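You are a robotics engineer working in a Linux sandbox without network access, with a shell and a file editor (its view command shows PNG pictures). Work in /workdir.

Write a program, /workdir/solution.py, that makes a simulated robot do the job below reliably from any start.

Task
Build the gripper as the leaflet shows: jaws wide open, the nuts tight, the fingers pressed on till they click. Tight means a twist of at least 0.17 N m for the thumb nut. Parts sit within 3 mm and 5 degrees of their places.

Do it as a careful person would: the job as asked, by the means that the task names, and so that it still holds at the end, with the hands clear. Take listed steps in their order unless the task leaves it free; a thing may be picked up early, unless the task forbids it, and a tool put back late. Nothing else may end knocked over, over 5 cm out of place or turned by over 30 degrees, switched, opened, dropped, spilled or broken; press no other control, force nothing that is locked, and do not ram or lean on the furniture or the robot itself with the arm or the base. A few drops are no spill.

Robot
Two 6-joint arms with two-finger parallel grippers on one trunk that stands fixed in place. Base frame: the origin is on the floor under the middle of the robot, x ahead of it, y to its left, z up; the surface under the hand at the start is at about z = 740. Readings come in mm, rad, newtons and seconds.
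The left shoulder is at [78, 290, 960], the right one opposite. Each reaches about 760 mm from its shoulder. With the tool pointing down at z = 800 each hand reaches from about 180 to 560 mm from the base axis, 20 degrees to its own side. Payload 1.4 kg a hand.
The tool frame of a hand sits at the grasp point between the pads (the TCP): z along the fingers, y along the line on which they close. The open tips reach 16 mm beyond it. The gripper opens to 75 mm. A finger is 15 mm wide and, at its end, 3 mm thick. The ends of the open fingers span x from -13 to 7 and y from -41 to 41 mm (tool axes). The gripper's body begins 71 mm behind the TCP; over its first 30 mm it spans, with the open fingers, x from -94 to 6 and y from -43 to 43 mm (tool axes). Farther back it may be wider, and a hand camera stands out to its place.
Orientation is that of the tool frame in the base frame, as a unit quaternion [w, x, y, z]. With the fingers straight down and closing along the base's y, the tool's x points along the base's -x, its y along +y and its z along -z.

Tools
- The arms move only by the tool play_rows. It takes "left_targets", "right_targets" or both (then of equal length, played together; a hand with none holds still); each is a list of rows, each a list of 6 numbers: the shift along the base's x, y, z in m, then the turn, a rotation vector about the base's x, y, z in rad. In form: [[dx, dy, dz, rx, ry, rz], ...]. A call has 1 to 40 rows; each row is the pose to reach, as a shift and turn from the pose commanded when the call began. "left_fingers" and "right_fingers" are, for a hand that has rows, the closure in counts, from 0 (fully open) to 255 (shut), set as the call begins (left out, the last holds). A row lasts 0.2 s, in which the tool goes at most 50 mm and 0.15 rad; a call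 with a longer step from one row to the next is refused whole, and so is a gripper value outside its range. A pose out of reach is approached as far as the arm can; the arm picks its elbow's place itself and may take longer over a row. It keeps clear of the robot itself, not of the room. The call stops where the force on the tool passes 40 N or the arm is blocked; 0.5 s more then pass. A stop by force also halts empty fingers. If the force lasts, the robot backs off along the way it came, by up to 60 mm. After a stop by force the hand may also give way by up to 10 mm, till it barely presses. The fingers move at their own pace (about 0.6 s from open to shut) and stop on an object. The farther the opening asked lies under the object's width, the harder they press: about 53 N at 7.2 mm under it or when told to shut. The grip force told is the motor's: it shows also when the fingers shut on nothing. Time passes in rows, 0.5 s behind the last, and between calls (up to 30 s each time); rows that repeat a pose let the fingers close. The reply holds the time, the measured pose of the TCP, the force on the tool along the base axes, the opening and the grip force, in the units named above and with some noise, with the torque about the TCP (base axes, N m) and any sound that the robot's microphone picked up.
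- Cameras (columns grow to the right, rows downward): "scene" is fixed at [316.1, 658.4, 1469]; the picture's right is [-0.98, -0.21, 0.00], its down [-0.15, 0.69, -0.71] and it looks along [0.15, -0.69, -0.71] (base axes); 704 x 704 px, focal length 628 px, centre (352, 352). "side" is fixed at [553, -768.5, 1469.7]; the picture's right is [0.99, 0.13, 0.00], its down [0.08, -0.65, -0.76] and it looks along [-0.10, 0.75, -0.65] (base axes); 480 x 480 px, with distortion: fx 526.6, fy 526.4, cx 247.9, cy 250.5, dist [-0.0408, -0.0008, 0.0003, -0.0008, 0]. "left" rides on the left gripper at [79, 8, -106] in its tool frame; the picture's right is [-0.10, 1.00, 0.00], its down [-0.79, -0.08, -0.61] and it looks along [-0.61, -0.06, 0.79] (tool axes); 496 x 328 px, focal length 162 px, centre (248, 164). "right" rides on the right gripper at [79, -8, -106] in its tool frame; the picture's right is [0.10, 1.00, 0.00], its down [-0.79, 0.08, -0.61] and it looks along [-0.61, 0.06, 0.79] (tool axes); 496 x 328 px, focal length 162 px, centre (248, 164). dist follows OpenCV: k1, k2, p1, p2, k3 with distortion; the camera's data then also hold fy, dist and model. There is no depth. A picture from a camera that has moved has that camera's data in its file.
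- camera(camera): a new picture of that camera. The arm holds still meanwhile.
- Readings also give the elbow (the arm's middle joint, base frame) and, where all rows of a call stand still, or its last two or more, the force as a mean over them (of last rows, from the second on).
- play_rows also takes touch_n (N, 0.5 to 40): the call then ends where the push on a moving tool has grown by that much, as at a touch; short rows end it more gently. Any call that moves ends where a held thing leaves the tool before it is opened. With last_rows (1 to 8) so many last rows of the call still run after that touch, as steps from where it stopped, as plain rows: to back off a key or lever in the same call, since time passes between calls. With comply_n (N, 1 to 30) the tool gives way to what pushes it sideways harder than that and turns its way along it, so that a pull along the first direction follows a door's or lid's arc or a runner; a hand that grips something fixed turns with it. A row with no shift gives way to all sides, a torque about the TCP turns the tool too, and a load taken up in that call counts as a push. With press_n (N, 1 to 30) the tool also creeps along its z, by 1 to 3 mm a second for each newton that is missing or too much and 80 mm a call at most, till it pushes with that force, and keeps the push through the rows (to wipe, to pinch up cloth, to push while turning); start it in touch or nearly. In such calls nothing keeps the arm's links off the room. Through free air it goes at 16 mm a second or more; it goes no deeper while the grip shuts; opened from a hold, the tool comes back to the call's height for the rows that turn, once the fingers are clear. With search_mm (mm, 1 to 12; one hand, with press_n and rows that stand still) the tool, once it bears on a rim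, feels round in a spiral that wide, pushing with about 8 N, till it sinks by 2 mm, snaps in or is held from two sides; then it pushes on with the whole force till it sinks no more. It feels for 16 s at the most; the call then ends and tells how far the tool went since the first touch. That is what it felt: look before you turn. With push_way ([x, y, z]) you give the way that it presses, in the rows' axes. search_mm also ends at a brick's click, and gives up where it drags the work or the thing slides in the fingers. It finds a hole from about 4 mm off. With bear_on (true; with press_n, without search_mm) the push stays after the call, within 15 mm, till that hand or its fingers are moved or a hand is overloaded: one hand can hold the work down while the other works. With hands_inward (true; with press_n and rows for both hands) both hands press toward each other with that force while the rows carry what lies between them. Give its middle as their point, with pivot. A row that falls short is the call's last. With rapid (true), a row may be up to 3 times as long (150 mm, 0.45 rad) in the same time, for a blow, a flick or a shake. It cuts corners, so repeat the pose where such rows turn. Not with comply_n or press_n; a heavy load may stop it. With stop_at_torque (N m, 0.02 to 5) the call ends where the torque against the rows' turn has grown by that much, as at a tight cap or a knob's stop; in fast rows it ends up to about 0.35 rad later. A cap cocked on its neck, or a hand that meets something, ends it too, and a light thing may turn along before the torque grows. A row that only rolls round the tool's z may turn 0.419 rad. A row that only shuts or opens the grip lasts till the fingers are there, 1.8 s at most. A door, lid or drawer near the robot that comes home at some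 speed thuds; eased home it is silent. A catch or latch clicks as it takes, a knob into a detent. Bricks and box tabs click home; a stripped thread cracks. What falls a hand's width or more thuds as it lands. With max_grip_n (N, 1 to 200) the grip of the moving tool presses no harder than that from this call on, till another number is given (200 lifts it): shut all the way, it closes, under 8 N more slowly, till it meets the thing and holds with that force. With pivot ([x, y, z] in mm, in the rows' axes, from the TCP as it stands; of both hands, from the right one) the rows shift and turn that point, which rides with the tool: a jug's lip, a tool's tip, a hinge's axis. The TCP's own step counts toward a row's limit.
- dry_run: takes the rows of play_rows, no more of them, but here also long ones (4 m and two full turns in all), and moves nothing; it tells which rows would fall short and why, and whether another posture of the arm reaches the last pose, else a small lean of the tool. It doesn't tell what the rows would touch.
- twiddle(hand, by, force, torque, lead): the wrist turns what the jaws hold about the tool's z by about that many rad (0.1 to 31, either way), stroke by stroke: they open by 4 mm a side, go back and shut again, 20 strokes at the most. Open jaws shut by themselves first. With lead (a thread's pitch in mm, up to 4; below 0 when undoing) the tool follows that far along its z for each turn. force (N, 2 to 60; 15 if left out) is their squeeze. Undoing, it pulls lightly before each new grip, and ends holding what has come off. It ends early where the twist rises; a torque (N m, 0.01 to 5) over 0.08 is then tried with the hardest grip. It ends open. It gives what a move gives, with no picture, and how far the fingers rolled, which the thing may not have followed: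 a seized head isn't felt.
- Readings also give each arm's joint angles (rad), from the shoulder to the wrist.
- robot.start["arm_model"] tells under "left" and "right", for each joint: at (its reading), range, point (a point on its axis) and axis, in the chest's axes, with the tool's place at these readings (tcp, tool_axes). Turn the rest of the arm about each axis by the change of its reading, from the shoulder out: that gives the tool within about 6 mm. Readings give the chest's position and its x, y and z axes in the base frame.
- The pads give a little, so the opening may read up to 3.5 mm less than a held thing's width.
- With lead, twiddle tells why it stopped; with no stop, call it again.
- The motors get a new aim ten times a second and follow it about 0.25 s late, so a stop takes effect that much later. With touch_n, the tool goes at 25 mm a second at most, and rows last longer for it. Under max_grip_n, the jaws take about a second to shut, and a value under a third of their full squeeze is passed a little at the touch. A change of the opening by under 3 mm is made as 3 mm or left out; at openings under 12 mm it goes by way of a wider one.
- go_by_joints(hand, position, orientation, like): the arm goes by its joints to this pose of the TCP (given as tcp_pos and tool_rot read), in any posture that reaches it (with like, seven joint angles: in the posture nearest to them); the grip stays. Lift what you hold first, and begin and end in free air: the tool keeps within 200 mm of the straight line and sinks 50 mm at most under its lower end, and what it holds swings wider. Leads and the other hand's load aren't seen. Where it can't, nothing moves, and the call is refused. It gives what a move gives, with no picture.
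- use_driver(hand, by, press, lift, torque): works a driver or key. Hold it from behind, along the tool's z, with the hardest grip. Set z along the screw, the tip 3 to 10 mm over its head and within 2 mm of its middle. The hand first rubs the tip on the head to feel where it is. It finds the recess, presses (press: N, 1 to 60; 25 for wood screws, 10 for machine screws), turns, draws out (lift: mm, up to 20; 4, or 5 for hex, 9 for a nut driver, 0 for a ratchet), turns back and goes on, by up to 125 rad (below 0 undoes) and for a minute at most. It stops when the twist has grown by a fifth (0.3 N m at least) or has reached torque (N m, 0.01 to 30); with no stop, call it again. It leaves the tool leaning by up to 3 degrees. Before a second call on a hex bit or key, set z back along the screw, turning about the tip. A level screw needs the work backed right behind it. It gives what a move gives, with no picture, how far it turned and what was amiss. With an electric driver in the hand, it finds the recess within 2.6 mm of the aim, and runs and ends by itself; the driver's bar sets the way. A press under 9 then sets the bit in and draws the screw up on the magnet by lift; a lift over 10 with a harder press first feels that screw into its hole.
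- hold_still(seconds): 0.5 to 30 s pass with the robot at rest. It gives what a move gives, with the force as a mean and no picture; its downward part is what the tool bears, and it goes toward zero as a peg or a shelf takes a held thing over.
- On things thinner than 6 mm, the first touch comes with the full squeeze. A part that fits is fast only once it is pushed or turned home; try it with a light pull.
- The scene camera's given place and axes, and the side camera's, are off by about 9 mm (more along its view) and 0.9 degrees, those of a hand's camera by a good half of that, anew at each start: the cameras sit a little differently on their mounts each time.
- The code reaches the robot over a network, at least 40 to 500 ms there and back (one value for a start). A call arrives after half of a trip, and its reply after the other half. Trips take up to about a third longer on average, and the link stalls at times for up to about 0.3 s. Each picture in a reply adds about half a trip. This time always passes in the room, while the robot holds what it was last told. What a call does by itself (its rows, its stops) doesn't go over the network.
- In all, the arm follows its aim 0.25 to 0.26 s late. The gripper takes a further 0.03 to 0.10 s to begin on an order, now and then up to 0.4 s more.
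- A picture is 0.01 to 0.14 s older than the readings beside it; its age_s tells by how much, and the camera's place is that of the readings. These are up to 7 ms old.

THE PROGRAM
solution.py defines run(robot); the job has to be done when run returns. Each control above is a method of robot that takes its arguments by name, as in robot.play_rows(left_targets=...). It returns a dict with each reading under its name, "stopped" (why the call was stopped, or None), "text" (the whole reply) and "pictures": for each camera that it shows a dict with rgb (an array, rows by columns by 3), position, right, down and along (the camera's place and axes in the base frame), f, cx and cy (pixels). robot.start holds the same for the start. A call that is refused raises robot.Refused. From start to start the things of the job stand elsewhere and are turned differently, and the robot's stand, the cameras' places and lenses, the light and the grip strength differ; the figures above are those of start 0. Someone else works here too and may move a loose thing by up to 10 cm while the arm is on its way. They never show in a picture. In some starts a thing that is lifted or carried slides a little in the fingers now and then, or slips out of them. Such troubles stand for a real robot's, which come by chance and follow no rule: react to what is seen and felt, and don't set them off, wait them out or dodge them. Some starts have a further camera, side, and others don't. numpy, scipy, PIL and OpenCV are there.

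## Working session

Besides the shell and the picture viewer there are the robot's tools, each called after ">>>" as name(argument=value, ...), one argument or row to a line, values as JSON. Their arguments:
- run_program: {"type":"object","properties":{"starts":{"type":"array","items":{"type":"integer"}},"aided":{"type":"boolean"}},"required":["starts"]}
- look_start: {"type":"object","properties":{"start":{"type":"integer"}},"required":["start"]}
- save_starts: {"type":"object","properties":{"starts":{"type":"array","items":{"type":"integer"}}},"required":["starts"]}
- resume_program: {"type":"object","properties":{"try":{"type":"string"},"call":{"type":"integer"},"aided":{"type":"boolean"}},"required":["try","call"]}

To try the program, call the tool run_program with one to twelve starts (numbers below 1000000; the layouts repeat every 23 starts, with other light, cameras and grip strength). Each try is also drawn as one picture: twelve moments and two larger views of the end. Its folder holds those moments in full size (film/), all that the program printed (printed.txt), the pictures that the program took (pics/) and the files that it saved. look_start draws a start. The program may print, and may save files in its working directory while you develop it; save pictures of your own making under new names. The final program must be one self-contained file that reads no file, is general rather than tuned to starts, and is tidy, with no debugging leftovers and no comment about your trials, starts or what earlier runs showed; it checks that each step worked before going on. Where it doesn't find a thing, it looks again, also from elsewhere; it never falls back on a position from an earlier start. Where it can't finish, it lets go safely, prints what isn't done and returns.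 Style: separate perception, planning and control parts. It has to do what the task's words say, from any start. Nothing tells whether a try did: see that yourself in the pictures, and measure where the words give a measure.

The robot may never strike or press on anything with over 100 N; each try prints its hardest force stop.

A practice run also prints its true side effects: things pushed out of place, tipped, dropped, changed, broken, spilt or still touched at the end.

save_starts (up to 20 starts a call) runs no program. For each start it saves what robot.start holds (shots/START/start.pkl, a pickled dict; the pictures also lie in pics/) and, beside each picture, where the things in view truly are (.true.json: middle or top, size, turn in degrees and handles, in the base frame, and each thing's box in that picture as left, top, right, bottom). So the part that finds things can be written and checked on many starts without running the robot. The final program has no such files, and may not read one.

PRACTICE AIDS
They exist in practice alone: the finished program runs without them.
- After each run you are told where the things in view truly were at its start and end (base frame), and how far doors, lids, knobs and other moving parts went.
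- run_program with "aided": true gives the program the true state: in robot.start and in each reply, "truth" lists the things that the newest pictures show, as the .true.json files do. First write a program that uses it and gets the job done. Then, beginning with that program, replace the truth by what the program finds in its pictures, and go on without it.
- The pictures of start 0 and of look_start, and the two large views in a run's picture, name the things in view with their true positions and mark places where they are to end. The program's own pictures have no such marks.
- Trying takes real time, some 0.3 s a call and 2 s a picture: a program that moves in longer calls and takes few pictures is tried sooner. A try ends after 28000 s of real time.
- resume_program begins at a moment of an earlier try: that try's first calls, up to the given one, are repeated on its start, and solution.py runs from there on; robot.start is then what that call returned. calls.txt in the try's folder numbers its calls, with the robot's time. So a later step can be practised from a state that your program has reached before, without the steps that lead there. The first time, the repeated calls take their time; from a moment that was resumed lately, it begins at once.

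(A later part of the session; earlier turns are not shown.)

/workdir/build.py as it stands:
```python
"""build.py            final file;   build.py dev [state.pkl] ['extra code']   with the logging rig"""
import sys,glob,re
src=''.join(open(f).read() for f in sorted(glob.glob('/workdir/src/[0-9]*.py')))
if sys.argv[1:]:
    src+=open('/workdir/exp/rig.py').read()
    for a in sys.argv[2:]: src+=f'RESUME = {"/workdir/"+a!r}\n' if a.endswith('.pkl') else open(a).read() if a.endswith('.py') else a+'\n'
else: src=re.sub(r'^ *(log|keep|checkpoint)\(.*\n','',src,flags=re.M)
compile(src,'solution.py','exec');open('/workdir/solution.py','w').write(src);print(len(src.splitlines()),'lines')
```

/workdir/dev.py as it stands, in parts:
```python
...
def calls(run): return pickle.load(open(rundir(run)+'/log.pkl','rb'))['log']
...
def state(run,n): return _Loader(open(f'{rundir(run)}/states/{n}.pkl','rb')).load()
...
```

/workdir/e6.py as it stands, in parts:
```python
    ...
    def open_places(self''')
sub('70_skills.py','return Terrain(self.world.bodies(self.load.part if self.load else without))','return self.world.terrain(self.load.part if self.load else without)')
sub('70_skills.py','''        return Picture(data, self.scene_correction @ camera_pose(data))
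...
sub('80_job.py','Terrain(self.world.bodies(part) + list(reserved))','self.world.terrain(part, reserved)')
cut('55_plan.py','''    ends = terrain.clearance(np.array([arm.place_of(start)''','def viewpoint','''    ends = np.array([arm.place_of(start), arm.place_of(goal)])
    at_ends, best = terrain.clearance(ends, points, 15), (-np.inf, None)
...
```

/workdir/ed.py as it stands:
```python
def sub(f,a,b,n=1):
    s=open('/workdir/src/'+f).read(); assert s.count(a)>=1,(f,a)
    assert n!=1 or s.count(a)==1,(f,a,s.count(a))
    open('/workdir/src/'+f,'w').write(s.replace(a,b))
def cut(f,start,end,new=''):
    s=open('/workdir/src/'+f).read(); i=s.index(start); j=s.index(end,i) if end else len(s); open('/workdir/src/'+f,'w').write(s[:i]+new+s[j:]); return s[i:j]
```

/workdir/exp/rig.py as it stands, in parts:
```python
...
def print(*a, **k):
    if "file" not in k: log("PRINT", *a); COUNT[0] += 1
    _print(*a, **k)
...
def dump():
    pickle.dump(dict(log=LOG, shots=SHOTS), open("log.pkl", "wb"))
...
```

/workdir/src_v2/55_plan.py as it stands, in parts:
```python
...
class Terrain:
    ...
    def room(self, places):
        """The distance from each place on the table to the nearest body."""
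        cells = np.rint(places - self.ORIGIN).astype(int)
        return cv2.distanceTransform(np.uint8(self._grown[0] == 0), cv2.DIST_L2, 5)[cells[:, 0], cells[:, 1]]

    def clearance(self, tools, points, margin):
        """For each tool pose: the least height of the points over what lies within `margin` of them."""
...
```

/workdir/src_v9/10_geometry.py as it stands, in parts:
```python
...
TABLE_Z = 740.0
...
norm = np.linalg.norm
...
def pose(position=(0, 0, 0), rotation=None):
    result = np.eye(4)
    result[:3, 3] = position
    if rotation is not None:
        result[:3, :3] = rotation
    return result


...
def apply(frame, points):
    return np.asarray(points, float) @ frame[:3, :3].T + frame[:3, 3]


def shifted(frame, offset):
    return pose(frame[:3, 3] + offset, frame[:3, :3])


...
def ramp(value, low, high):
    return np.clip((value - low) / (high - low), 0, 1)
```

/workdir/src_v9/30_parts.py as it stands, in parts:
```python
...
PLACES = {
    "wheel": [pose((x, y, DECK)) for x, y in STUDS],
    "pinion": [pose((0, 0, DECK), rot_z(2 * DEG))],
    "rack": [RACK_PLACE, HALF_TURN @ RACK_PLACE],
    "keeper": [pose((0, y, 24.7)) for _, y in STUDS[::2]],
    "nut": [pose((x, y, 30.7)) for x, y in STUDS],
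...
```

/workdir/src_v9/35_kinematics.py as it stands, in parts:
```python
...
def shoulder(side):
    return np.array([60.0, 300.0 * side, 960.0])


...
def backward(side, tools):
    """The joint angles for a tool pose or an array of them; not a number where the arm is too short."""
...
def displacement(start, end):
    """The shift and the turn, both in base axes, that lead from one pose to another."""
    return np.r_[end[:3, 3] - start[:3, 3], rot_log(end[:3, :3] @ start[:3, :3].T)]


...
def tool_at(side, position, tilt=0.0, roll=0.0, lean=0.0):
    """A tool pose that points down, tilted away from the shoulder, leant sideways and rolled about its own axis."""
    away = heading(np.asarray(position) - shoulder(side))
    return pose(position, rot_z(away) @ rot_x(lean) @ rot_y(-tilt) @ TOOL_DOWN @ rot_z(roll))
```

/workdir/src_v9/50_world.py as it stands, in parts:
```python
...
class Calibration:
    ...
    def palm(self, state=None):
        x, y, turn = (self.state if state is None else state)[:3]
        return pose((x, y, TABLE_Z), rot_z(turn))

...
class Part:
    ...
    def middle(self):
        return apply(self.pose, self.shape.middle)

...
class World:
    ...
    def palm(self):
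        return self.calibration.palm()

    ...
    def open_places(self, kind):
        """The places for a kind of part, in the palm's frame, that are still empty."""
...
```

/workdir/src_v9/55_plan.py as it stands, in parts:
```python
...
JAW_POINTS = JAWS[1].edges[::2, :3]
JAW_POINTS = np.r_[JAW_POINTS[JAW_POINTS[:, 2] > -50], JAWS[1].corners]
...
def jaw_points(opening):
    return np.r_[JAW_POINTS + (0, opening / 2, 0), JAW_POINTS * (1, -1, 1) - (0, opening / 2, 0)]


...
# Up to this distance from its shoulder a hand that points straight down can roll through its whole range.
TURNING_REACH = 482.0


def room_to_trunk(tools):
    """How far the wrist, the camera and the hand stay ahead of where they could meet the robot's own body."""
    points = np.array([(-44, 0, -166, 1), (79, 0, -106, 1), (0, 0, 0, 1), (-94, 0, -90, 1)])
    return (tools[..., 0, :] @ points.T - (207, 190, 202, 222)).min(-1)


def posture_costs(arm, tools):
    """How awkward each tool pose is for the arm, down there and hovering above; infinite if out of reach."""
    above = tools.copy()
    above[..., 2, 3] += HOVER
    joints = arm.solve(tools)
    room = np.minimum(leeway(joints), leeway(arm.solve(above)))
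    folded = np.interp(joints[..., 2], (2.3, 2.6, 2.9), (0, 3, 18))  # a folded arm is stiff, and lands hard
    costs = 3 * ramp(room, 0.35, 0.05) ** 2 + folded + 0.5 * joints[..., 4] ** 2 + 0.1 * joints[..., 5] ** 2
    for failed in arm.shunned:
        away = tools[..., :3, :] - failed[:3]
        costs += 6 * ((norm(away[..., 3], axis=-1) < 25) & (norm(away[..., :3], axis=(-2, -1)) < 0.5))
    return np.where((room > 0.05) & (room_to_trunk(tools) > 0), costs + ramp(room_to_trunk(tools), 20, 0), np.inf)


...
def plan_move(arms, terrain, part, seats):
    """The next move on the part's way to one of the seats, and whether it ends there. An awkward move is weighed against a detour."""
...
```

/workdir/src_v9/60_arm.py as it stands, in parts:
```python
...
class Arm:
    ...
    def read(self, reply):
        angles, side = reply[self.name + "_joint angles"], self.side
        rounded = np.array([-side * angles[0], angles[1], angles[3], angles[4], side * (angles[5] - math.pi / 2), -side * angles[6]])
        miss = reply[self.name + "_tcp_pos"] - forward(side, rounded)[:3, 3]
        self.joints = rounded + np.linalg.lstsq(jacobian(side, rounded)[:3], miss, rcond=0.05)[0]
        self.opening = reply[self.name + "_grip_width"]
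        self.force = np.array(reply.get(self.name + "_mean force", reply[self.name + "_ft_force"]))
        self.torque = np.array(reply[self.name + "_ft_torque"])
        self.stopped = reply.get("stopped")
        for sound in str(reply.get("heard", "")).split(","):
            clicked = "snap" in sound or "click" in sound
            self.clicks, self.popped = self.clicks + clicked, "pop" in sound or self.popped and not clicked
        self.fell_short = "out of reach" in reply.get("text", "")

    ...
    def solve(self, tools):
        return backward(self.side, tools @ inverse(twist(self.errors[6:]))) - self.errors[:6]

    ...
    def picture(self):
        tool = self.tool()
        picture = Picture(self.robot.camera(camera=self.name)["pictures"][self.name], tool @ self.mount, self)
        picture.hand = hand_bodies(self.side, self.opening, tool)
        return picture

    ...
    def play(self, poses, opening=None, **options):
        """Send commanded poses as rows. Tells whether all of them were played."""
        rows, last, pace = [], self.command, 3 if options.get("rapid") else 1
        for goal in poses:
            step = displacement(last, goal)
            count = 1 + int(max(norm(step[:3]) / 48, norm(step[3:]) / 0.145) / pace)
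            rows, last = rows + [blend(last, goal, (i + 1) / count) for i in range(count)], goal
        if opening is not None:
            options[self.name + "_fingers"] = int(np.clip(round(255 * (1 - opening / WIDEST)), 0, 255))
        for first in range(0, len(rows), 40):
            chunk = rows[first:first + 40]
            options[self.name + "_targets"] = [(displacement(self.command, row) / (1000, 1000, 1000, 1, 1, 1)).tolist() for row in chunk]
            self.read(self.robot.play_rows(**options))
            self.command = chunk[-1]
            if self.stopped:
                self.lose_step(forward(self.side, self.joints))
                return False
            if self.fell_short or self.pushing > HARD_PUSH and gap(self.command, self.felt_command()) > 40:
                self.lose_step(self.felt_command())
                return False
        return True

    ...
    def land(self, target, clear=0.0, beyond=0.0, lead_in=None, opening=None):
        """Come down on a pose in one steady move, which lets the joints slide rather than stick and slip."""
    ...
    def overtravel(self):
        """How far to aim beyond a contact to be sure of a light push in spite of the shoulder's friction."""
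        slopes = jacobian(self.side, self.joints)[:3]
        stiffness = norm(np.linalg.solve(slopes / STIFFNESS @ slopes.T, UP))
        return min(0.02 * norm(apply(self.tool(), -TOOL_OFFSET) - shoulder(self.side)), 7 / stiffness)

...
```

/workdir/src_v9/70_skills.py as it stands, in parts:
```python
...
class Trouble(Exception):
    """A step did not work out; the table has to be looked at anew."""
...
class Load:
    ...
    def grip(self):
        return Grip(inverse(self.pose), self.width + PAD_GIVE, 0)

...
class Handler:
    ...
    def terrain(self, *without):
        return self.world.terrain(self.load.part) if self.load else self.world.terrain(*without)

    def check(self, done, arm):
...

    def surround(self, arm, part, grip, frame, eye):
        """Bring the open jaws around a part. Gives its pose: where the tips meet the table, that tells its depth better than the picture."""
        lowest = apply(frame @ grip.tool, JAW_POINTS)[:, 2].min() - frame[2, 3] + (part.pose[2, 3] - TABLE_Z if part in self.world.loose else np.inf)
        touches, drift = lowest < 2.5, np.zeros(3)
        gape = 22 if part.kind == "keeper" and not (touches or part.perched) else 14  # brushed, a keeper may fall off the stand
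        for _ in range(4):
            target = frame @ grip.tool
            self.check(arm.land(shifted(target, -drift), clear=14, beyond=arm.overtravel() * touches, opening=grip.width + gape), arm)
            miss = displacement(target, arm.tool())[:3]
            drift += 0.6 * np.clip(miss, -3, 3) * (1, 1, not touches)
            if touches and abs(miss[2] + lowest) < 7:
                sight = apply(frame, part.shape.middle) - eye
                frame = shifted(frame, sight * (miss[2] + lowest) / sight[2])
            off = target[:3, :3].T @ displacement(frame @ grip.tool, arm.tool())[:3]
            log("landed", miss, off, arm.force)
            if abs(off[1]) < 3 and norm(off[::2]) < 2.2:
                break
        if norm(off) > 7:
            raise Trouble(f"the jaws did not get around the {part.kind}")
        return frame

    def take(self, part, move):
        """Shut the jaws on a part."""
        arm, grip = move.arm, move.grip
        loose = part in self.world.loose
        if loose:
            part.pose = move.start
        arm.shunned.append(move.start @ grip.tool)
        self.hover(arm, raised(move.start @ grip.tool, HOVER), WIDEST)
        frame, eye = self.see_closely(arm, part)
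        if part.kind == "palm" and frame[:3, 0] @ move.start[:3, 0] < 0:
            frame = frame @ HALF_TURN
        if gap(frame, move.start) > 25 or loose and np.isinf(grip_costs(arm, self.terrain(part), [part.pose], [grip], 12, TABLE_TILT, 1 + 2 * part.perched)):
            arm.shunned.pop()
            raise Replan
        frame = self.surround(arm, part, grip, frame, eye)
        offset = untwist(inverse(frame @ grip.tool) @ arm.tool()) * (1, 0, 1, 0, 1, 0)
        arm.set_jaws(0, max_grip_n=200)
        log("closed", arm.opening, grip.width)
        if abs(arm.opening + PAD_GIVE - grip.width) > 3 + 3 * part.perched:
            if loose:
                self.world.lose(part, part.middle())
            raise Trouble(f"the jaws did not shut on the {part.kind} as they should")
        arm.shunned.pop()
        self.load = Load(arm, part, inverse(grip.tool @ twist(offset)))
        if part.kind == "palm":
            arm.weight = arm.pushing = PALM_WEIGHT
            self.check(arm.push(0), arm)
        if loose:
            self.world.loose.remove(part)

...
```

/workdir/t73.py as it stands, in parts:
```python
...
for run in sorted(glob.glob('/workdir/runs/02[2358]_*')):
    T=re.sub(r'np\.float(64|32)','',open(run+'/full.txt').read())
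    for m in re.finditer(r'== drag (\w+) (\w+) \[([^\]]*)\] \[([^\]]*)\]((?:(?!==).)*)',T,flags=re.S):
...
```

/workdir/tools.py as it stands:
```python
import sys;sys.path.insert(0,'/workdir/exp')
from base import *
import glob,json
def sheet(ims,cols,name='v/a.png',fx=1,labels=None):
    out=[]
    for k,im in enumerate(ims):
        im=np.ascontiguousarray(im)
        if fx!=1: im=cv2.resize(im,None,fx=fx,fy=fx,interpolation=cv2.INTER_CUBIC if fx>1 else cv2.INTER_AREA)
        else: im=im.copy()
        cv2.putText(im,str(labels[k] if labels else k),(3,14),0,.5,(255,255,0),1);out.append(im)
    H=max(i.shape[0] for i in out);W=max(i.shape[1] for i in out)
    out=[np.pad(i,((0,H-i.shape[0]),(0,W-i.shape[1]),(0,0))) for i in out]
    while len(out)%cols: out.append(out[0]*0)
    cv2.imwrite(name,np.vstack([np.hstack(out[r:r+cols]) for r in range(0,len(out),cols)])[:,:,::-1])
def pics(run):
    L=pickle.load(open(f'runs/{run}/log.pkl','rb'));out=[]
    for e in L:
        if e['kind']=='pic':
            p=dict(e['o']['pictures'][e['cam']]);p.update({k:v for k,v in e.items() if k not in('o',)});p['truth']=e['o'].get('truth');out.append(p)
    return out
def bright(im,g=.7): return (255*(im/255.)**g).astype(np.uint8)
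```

```bash
cd /workdir && grep -n -A22 "1044 == keeper" runs/029_start121/full.txt | cut -c1-170; cat t69.py; cat src/35_kinematics.py
```

```text
80:1044 == keeper right 6.09 tilt [0, 0] 31 [ 575.2 -415.1  740. ] [384.9  16.3 764.7]
81-1052 hover [ -0.1  -1.2 -12.3  -0.1   0.5  -0.1]
82-1052 pic 14 part
83-1052 part keeper 0.91 147 0.86 [  0.3   2.5 -10.5   0.    0.    0.6]
84-1056 landed [ 6.1 -0.6  9.5] [ 0.9  6.  -9.5] [-1.6 -0.1  6.2]
85-1060 landed [-2.9  1.1 10.1] [  0.4  -3.1 -10.1] [ 0.3 -1.4 12.3]
86-1063 landed [-0.5  0.7 10.4] [  0.6  -0.7 -10.4] [-3.  -1.  10.5]
87-1067 landed [ 1.7 -1.4 10.2] [ -1.    2.  -10.2] [ 0.2 -2.4 11.9]
88-1067 TROUBLE 
89-1067 PRINT Trouble with the keeper: the jaws did not get around the keeper
90-1067 -- checkpoint 379 ['keeper'] cpu 98
91-1071 -- checkpoint 382 ['keeper'] cpu 98
92-1071 == keeper right 12.0 tilt [5, 5] 31 [ 575.5 -412.6  740. ] [384.9  16.3 764.7]
93-1076 hover [ 8.4 -2.  -4.8 -0.8 -1.9 -0.2]
94-1076 missed keeper [ 575.5 -412.6  743. ] 0.06 190 0.04
95-1076 found keeper 0 [ 616.4 -424.2  743. ] 0
96-1076 pic 15 part
97-1076 REPLAN
98-1076 -- checkpoint 384 ['keeper'] cpu 101
99-1076 == drag keeper right [ 616.4 -424.2  743. ] [-65.4  -8.5   0. ]
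100-1095 hover [ 1.2 -0.7  2.4  0.2 -0.1  0.2]
101-1095 pic 16 part
102-1095 part keeper 0.95 201 0.59 [-5.8  9.4 -3.9 -0.4 -0.1 -0.6]
from dev import *
import sys,re
L=calls(glob.glob('/workdir/runs/'+sys.argv[1])[0])
for c in L:
    if int(sys.argv[2])<=c['n']<=int(sys.argv[3]):
        o=c['o'];h=[k for k in c['kw'] if 'targets' in k]
        print(c['n'],c['name'],[np.round(np.array(r[:3])*1000,1).tolist() for r in c['kw'][h[0]]] if h else '', o.get('time_s'))
        if h:
            hh=h[0][:-8]
            print('    ',o[hh+'_tcp_pos'],o.get(hh+'_mean force'),o[hh+'_ft_force'],o[hh+'_grip_width'],'|',o['text'][:200].split('time_s')[0].replace('\n',' '))
# ======================================================================================
# Kinematics of one arm. `side` is 1 for the left arm and -1 for the right one.
# ======================================================================================

SIDES = {"left": 1, "right": -1}
UPPER_ARM, FOREARM, ELBOW_OFFSET, WRIST = 264.0, 245.0, 60.0, 74.0
TOOL_OFFSET = np.array([44.0, 0.0, 166.3])
JOINT_LOW = np.array([-2.5, -1.53, 0.035, -1.535, -1.53, -2.059])
JOINT_HIGH = np.array([2.5, 2.05, 3.05, 1.535, 1.53, 2.059])
TOOL_DOWN = np.diag([-1.0, 1.0, -1.0])


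def shoulder(side):
    return np.array([60.0, 300.0 * side, 960.0])


def reach_to(point):
    """The horizontal distance of a point from the nearer shoulder."""
    return min(norm((point - shoulder(side))[:2]) for side in (1, -1))


def forward(side, joints):
    """The tool's pose at six joint angles."""
    swing, lift, elbow, pitch, yaw, roll = joints
    wrist = ((20, 0, 0) + rot_y(lift) @ (0, 0, UPPER_ARM) + rot_y(lift + elbow) @ (-ELBOW_OFFSET, 0, FOREARM)
             + rot_y(lift + elbow + pitch) @ (0, 0, WRIST))
    axes = rot_z(swing) @ rot_y(lift + elbow + pitch) @ rot_x(-yaw) @ rot_z(roll)
    return pose(shoulder(side) + rot_z(swing) @ wrist + axes @ TOOL_OFFSET, axes)


def backward(side, tools):
    """The joint angles for a tool pose or an array of them; not a number where the arm is too short."""
    axes = tools[..., :3, :3]
    wrist = tools[..., :3, 3] - axes @ TOOL_OFFSET - shoulder(side)
    swing = np.arctan2(wrist[..., 1], wrist[..., 0])
    c, s = np.cos(swing)[..., None], np.sin(swing)[..., None]
    ahead, across = c * axes[..., 0, :] + s * axes[..., 1, :], c * axes[..., 1, :] - s * axes[..., 0, :]
    yaw, roll = np.arcsin(np.clip(across[..., 2], -1, 1)), np.arctan2(across[..., 0], across[..., 1])
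    slope = np.arctan2(ahead[..., 2], axes[..., 2, 2]) % (2 * math.pi)
    out = np.hypot(wrist[..., 0], wrist[..., 1]) - 20 - WRIST * np.sin(slope)
    up = wrist[..., 2] - WRIST * np.cos(slope)
    forearm = math.hypot(FOREARM, ELBOW_OFFSET)
    cosine = (out ** 2 + up ** 2 - UPPER_ARM ** 2 - forearm ** 2) / (2 * UPPER_ARM * forearm)
    bend = np.arccos(np.where(np.abs(cosine) <= 1, cosine, np.nan))
    lift = np.arctan2(out, up) - np.arctan2(forearm * np.sin(bend), UPPER_ARM + forearm * np.cos(bend))
    elbow = bend + math.atan2(ELBOW_OFFSET, FOREARM)
    return np.stack([swing, lift, elbow, slope - lift - elbow, yaw, roll], -1)


def leeway(joints):
    """How far the joints are from their nearest limit, the stretched elbow included; negative if out of reach."""
    room = np.minimum(joints - np.maximum(JOINT_LOW, (-9, -9, 0.3, -9, -9, -9)), JOINT_HIGH - joints).min(-1)
    return np.nan_to_num(room, nan=-1.0)


def displacement(start, end):
    """The shift and the turn, both in base axes, that lead from one pose to another."""
    return np.r_[end[:3, 3] - start[:3, 3], rot_log(end[:3, :3] @ start[:3, :3].T)]


def jacobian(side, joints):
    tool = forward(side, joints)
    return np.array([displacement(tool, forward(side, joints + step)) for step in 1e-4 * np.eye(6)]).T / 1e-4


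def tool_at(side, position, tilt=0.0, roll=0.0, lean=0.0):
    """A tool pose that points down, tilted away from the shoulder, leant sideways and rolled about its own axis."""
    away = heading(np.asarray(position) - shoulder(side))
    return pose(position, rot_z(away) @ rot_x(lean) @ rot_y(-tilt) @ TOOL_DOWN @ rot_z(roll))
```

```bash
cd /workdir && cat > t75.py <<'E'
from dev import *
import re
rows=[]
for run in sorted(glob.glob('/workdir/runs/02[3589]_*')):
    T=re.sub(r'np\.float(64|32)','',open(run+'/full.txt').read());L=calls(run)
    v=lambda s:np.array([float(x) for x in s.split()])
    for m in re.finditer(r'== (\w+) (left|right) (\S+) tilt \[(\d+), (\d+)\]((?:(?!==).)*)',T,flags=re.S):
        body=m.group(6);ls=re.findall(r'(\d+) landed \[([^\]]*)\] \[([^\]]*)\] \[([^\]]*)\]',body)
        if not ls: continue
        t=int(ls[0][0]);c=min((c for c in L if m.group(2)+'_targets' in c['kw']),key=lambda c:abs(c['o']['time_s']-t))
        q=c['o'][m.group(2)+'_joint angles']
        hv=re.search(r'hover \[([^\]]*)\]',body)
        bad=bool(re.search('did not get around|did not shut',body))
        rows.append((q[3],m.group(1),int(m.group(4)),len(ls),norm(v(ls[0][1])[:2]),v(ls[0][1])[2],v(hv.group(1))[2],bad,run[-12:],t))
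pickle.dump(rows,open('v/lands.pkl','wb'))
for a,b in ((0,.5),(.5,.6),(.6,.7),(.7,.8),(.8,1),(1,1.3),(1.3,1.8),(1.8,2.3),(2.3,3.1)):
    r=[x for x in rows if a<=x[0]<b]
    if r: print(a,b,len(r),'landings %.2f'%np.mean([x[3] for x in r]),'miss xy %.1f max %.1f'%(np.mean([x[4] for x in r]),max(x[4] for x in r)),'hover z %.1f sd %.1f'%(np.mean([x[6] for x in r]),np.std([x[6] for x in r])),'bad',sum(x[7] for x in r))
for x in sorted(rows):
    if x[7] or x[0]<.62: print(*[round(float(y),2) if isinstance(y,float) else y for y in x])
E
python3 t75.py
```

```text
0.5 0.6 31 landings 1.81 miss xy 2.2 max 6.1 hover z -0.6 sd 4.7 bad 2
0.6 0.7 48 landings 1.67 miss xy 1.4 max 5.3 hover z 0.3 sd 5.1 bad 2
0.7 0.8 92 landings 1.48 miss xy 1.4 max 4.5 hover z 1.3 sd 5.3 bad 1
0.8 1 154 landings 1.45 miss xy 1.2 max 4.5 hover z 0.6 sd 3.0 bad 1
1 1.3 106 landings 1.28 miss xy 1.0 max 2.9 hover z 1.1 sd 1.4 bad 0
1.3 1.8 329 landings 1.12 miss xy 0.8 max 2.7 hover z 0.2 sd 1.0 bad 0
1.8 2.3 145 landings 1.21 miss xy 1.3 max 3.6 hover z -1.0 sd 0.9 bad 1
2.3 3.1 15 landings 1.93 miss xy 2.5 max 5.3 hover z -1.6 sd 0.9 bad 1
0.52 pinion 45 1 2.5 -1.9 3.3 False 025_start115 453
0.52 finger 30 2 1.87 4.3 3.2 False 025_start103 1447
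0.54 pad 35 2 1.02 1.9 -5.0 False /023_start94 1657
0.54 pinion 45 2 5.64 0.0 -4.6 False 028_start118 299
0.54 nut 40 1 2.47 0.8 4.8 False /023_start96 1244
0.54 keeper 10 4 2.92 5.4 -1.3 True 025_start106 548
0.55 nut 40 2 3.35 0.9 4.7 False 028_start126 1597
0.55 keeper 30 2 4.21 4.1 -1.2 False 028_start117 498
0.56 finger 30 2 0.5 3.5 -2.6 False 028_start126 2012
0.56 finger 40 3 1.53 2.4 -0.16 False 028_start119 1774
0.56 keeper 0 4 6.13 9.5 -12.3 True 029_start121 1056
0.56 nut 20 2 2.0 1.8 12.5 False 028_start120 774
0.56 pinion 45 2 4.47 0.2 -0.2 False 023_start113 328
0.56 nut 30 1 0.63 -0.27 6.4 False /023_start96 1002
0.57 nut 20 1 0.36 0.97 -5.1 False /023_start97 546
0.57 keeper 5 2 1.4 2.4 0.88 False 028_start123 626
0.57 keeper 15 2 1.99 3.2 1.4 False 028_start117 620
0.57 nut 35 1 1.61 -0.4 -7.3 False /023_start92 1167
0.57 pad 10 1 1.68 -2.7 -1.8 False 025_start103 1558
0.57 wheel 50 2 3.31 0.3 -1.5 False /023_start97 336
0.57 nut 35 1 2.0 0.0 3.8 False 025_start115 1461
0.57 nut 35 1 2.14 -0.6 1.9 False 028_start117 1337
0.58 wheel 35 1 2.75 -1.0 -5.8 False 025_start108 407
0.58 keeper 30 1 1.39 1.3 2.8 False /023_start94 458
0.59 pad 50 3 1.52 6.6 -2.8 False 023_start100 1905
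0.59 nut 40 2 2.89 -0.3 -0.3 False 025_start103 1119
0.59 keeper 5 1 0.58 1.7 -3.5 False 023_start100 592
0.59 keeper 20 1 1.49 0.5 -3.4 False 025_start108 602
0.59 keeper 20 2 0.64 -2.6 -2.8 False 025_start109 515
0.59 wheel 50 2 2.55 0.6 1.9 False 028_start120 299
0.6 wheel 20 2 0.45 -2.3 -5.6 False 025_start110 251
0.6 keeper 0 3 1.17 -5.5 -1.3 True 028_start121 800
0.61 pad 50 2 0.85 3.6 -1.8 False 028_start123 1852
0.61 keeper 10 1 0.66 0.77 -2.1 False 028_start124 504
0.61 nut 40 3 1.84 -1.7 0.3 False 028_start119 1313
0.62 wheel 30 1 1.58 -0.9 -1.4 False 025_start107 262
0.65 finger 35 4 0.81 -3.5 -9.8 True 025_start114 1682
0.74 pinion 20 1 0.81 -0.6 18.4 True 025_start108 471
0.82 rack 25 2 2.28 2.9 -6.9 True 025_start114 395
1.97 wheel 0 1 0.42 -1.9 -0.8 True 028_start121 258
2.31 nut 50 1 2.47 0.9 -0.5 True 028_start126 911
```

```bash
cd /workdir && python3 - <<'E'
import pickle
rows=pickle.load(open('v/lands.pkl','rb'))
for x in sorted(rows,key=lambda x:-x[5])[:16]: print(*[round(float(y),2) if isinstance(y,float) else y for y in x])
print([ (x[1],x[3]) for x in rows if x[3]>2])
E
grep -A9 " 5[34][0-9] == keeper" runs/025_start106/full.txt | cut -c1-130 | head -14
```

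```text
0.56 keeper 0 4 6.13 9.5 -12.3 True 029_start121 1056
0.67 palm 35 3 2.73 6.9 -3.7 False 028_start124 115
0.76 rack 45 3 2.69 6.8 -2.8 False 025_start110 475
0.59 pad 50 3 1.52 6.6 -2.8 False 023_start100 1905
0.54 keeper 10 4 2.92 5.4 -1.3 True 025_start106 548
0.92 rack 30 3 0.28 5.2 -4.8 False 028_start116 361
0.83 rack 25 4 1.5 4.7 -9.2 False 025_start114 416
0.87 rack 20 2 1.71 4.5 -8.2 False 025_start112 384
0.77 finger 5 4 0.4 4.4 -2.9 False 025_start107 1702
0.76 palm 35 2 1.7 4.3 5.3 False 023_start111 90
0.52 finger 30 2 1.87 4.3 3.2 False 025_start103 1447
0.92 rack 15 2 0.73 4.3 0.7 False 028_start118 393
0.68 palm 35 2 1.61 4.1 11.3 False 023_start101 181
0.92 rack 30 2 0.82 4.1 1.7 False /023_start93 382
0.84 finger 35 2 3.58 4.1 -1.6 False /023_start97 1751
0.67 keeper 10 2 1.49 4.1 15.8 False 025_start107 496
[('palm', 3), ('pad', 3), ('keeper', 3), ('keeper', 3), ('pad', 5), ('finger', 4), ('keeper', 3), ('finger', 3), ('finger', 3), ('palm', 3), ('pad', 7), ('finger', 3), ('keeper', 4), ('finger', 3), ('finger', 4), ('pad', 3), ('pad', 3), ('palm', 3), ('finger', 4), ('rack', 3), ('keeper', 3), ('nut', 3), ('pad', 3), ('rack', 4), ('nut', 3), ('finger', 4), ('finger', 4), ('finger', 4), ('finger', 3), ('wheel', 3), ('rack', 3), ('pad', 7), ('nut', 3), ('finger', 3), ('keeper', 3), ('finger', 4), ('palm', 3), ('nut', 4), ('nut', 4), ('finger', 4), ('keeper', 4)]
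 534 == keeper right 2.3 tilt [5, 5] 31 [ 585.4 -199.7  749. ] [342.6  46.8 764.7]
 541 hover [-0.2  0.7 -2.1 -0.2  0.1 -0.3]
 541 pic 61 part
 541 part keeper 0.93 217 1.0 [ 3.2 -0.2 -1.3 -0.1  0.1  0.3]
 541 REPLAN
 541 -- checkpoint 240 ['keeper'] cpu 76
 541 == keeper right 4.07 tilt [10, 10] 31 [ 588.6 -199.9  749. ] [342.6  46.8 764.7]
 544 hover [-0.1  0.7 -1.3  0.2  0.1  0. ]
 544 pic 62 part
 544 part keeper 0.93 162 1.0 [ 0.9 -0.1 -1.7 -0.  -0.   0.1]
 548 landed [-2.5  1.5  5.4] [ 2.4 -2.5 -5.1] [-0.1 -1.   6.1]
 550 landed [0.6 0.6 4.9] [ 1.4  0.6 -4.8] [ 1.9 -1.7  7. ]
 553 landed [4.1 0.6 4.6] [ 1.4  4.1 -4.5] [ 2.6 -0.9  7.8]
 556 landed [2.1 0.4 4.4] [ 1.2  2.1 -4.3] [ 1.9 -2.1  8.7]
```

```bash
cd /workdir && cat > e_v9b.py <<'E'
from ed import *
sub('55_plan.py','''    for failed in arm.shunned:
        away = tools[..., :3, :] - failed[:3]
        costs += 6 * ((norm(away[..., 3], axis=-1) < 25) & (norm(away[..., :3], axis=(-2, -1)) < 0.5))
    return np.where((room > 0.05) & (room_to_trunk(tools) > 0), costs + ramp(room_to_trunk(tools), 20, 0), np.inf)
''','''    failures = np.zeros(room.shape)
    for failed in arm.shunned:
        away = tools[..., :3, :] - failed[:3]
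        failures += (norm(away[..., 3], axis=-1) < 25) & (norm(away[..., :3], axis=(-2, -1)) < 0.5)
    usable = (room > 0.05) & (room_to_trunk(tools) > 0) & ((failures < 2) | (joints[..., 2] > STRETCHED))
    return np.where(usable, costs + 6 * failures + ramp(room_to_trunk(tools), 20, 0), np.inf)
''')
sub('55_plan.py','''TURNING_REACH = 482.0
''','''TURNING_REACH = 482.0
# With its elbow at a smaller angle than this, an arm lands less precisely.
STRETCHED = 0.7
''')
cut('70_skills.py','    def surround(self','    def take(self','''    def gape_for(self, arm, part, grip):
        """How far the jaws open around a part: more widely, if there is room, on a stretched arm and for a keeper, which could be brushed off its stand."""
        tool, wide = part.pose @ grip.tool, grip.width + 22
        ticklish = part in self.world.loose and not part.perched and (part.kind == "keeper" or arm.solve(tool)[2] < STRETCHED)
        return wide if ticklish and self.terrain(part).clearance(tool[None], jaw_points(wide), 1)[0] > -0.6 else grip.width + 14

    def surround(self, arm, part, grip, frame, eye):
        """Bring the open jaws around a part. Gives its pose: where the tips meet the table, that tells its depth better than the picture."""
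        lowest = apply(frame @ grip.tool, JAW_POINTS)[:, 2].min() - frame[2, 3] + (part.pose[2, 3] - TABLE_Z if part in self.world.loose else np.inf)
        touches, drift, opening = lowest < 2.5, np.zeros(3), self.gape_for(arm, part, grip)
        for _ in range(4):
            target = frame @ grip.tool
            self.check(arm.land(shifted(target, -drift), clear=14, beyond=arm.overtravel() * touches, opening=opening), arm)
            miss = displacement(target, arm.tool())[:3]
            drift += 0.6 * np.clip(miss, -3, 3) * (1, 1, not touches)
            if touches and miss[2] + lowest > 8:
                raise Trouble(f"a jaw has come down on something at the {part.kind}")
            if touches and miss[2] + lowest > -7:
                sight = apply(frame, part.shape.middle) - eye
                frame = shifted(frame, sight * (miss[2] + lowest) / sight[2])
            off = target[:3, :3].T @ displacement(frame @ grip.tool, arm.tool())[:3]
            log("landed", miss, off, arm.force, round(opening - grip.width))
            if abs(off[1]) < 3 and norm(off[::2]) < 2.2:
                break
        if norm(off) > 7:
            raise Trouble(f"the jaws did not get around the {part.kind}")
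        return frame

''')
E
python3 e_v9b.py && python3 build.py && python3 undef.py && python3 t33.py 1 14 && python3 - <<'E'
from dev import *
def log(*a): pass
import dev; dev.log=log
# gape choice on real states
for run,n in (('028_start121',286),('028_start121',306),('029_start121',379)):
    try: b=state(run,n)
    except Exception as e: print(e); continue
    W=b.world
    for part in [p for p in W.loose if p.kind in('keeper','pad')]:
        move,final=plan_move(b.arms,W.terrain(part),part,[W.palm@p for p in (W.open_places(part.kind) or PLACES['keeper'])]) if part.kind=='keeper' else (None,0)
        if move: part.pose=move.start;print(run,n,part.middle(),b.gape_for(move.arm,part,move.grip)-move.grip.width,move.arm.solve(move.start@move.grip.tool))
# elbow at the turning reach
for r in (470,482,491): print(r,backward(1,tool_at(1,shoulder(1)*(1,1,0)+(r,0,790))), backward(1,tool_at(1,shoulder(1)*(1,1,0)+(r,0,790),0,1.5)),backward(1,tool_at(1,shoulder(1)*(1,1,0)+(r,0,860))))
E
```

```text
2567 lines
undefined set()
attrs {'ORIGIN', 'SIZE'}
unused {'_', 'run', '__len__'}
1 site#0[345.   0.]45 l0 wR0 wR0 wR0 wR0 pL5 r>L15/15 rL0 r>L30/30 rL0 kR5 DRAGkee[t34 r-33 b30 z6] kR5 nR0 nL0 n>L25/25 nR0 n>R30/30 nL0 f>L35/55 fL0 f>R10(c19)/10 f>L45/45 fL0 pL0 pL5 17s
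14 site#0[345.   0.]75 l5 ~nut wR0 wR0 wR0 wR0 pR15 rL0 r>L45/45 rR0 DRAGkee[t18 r-66 b24 z7] kR5 DRAGkee[t42 r0 b30 z7] DRAGkee[t18 r-66 b24 z7] kR0 nR0 nR0 nR0 n>R25/25 nL0 f>L45/45 fL0 none finger pL0 34s
028_start121 286 [ 581.095 -303.481  752.   ] 22 [-0.06   1.224  0.752  1.106 -0.005  1.64 ]
028_start121 286 [ 518.56  -288.773  752.   ] 22 [ 0.145  0.97   1.256  0.855  0.003 -1.285]
028_start121 306 [ 582.609 -313.218  752.   ] 22 [-0.078  1.246  0.708  1.127 -0.005  1.612]
029_start121 379 [ 575.474 -412.608  743.   ] 22 [-0.238  1.319  0.572  1.187 -0.093  1.564]
470 [0.    1.176 0.759 1.207 0.    0.   ] [-0.093  0.96   1.178  1.003  0.     1.407] [0.    1.194 0.445 1.503 0.    0.   ]
482 [0.    1.292 0.529 1.321 0.    0.   ] [-0.09   1.016  1.071  1.055  0.     1.41 ] [ 0. nan nan nan  0.  0.]
491 [ 0. nan nan nan  0.  0.] [-0.089  1.062  0.981  1.098  0.     1.411] [ 0. nan nan nan  0.  0.]
```

```bash
cd /workdir && rm -rf src_v9 && cp -r src src_v9 && python3 build.py dev 'LIMIT[:]=4500,24'
```

```text
2679 lines
```

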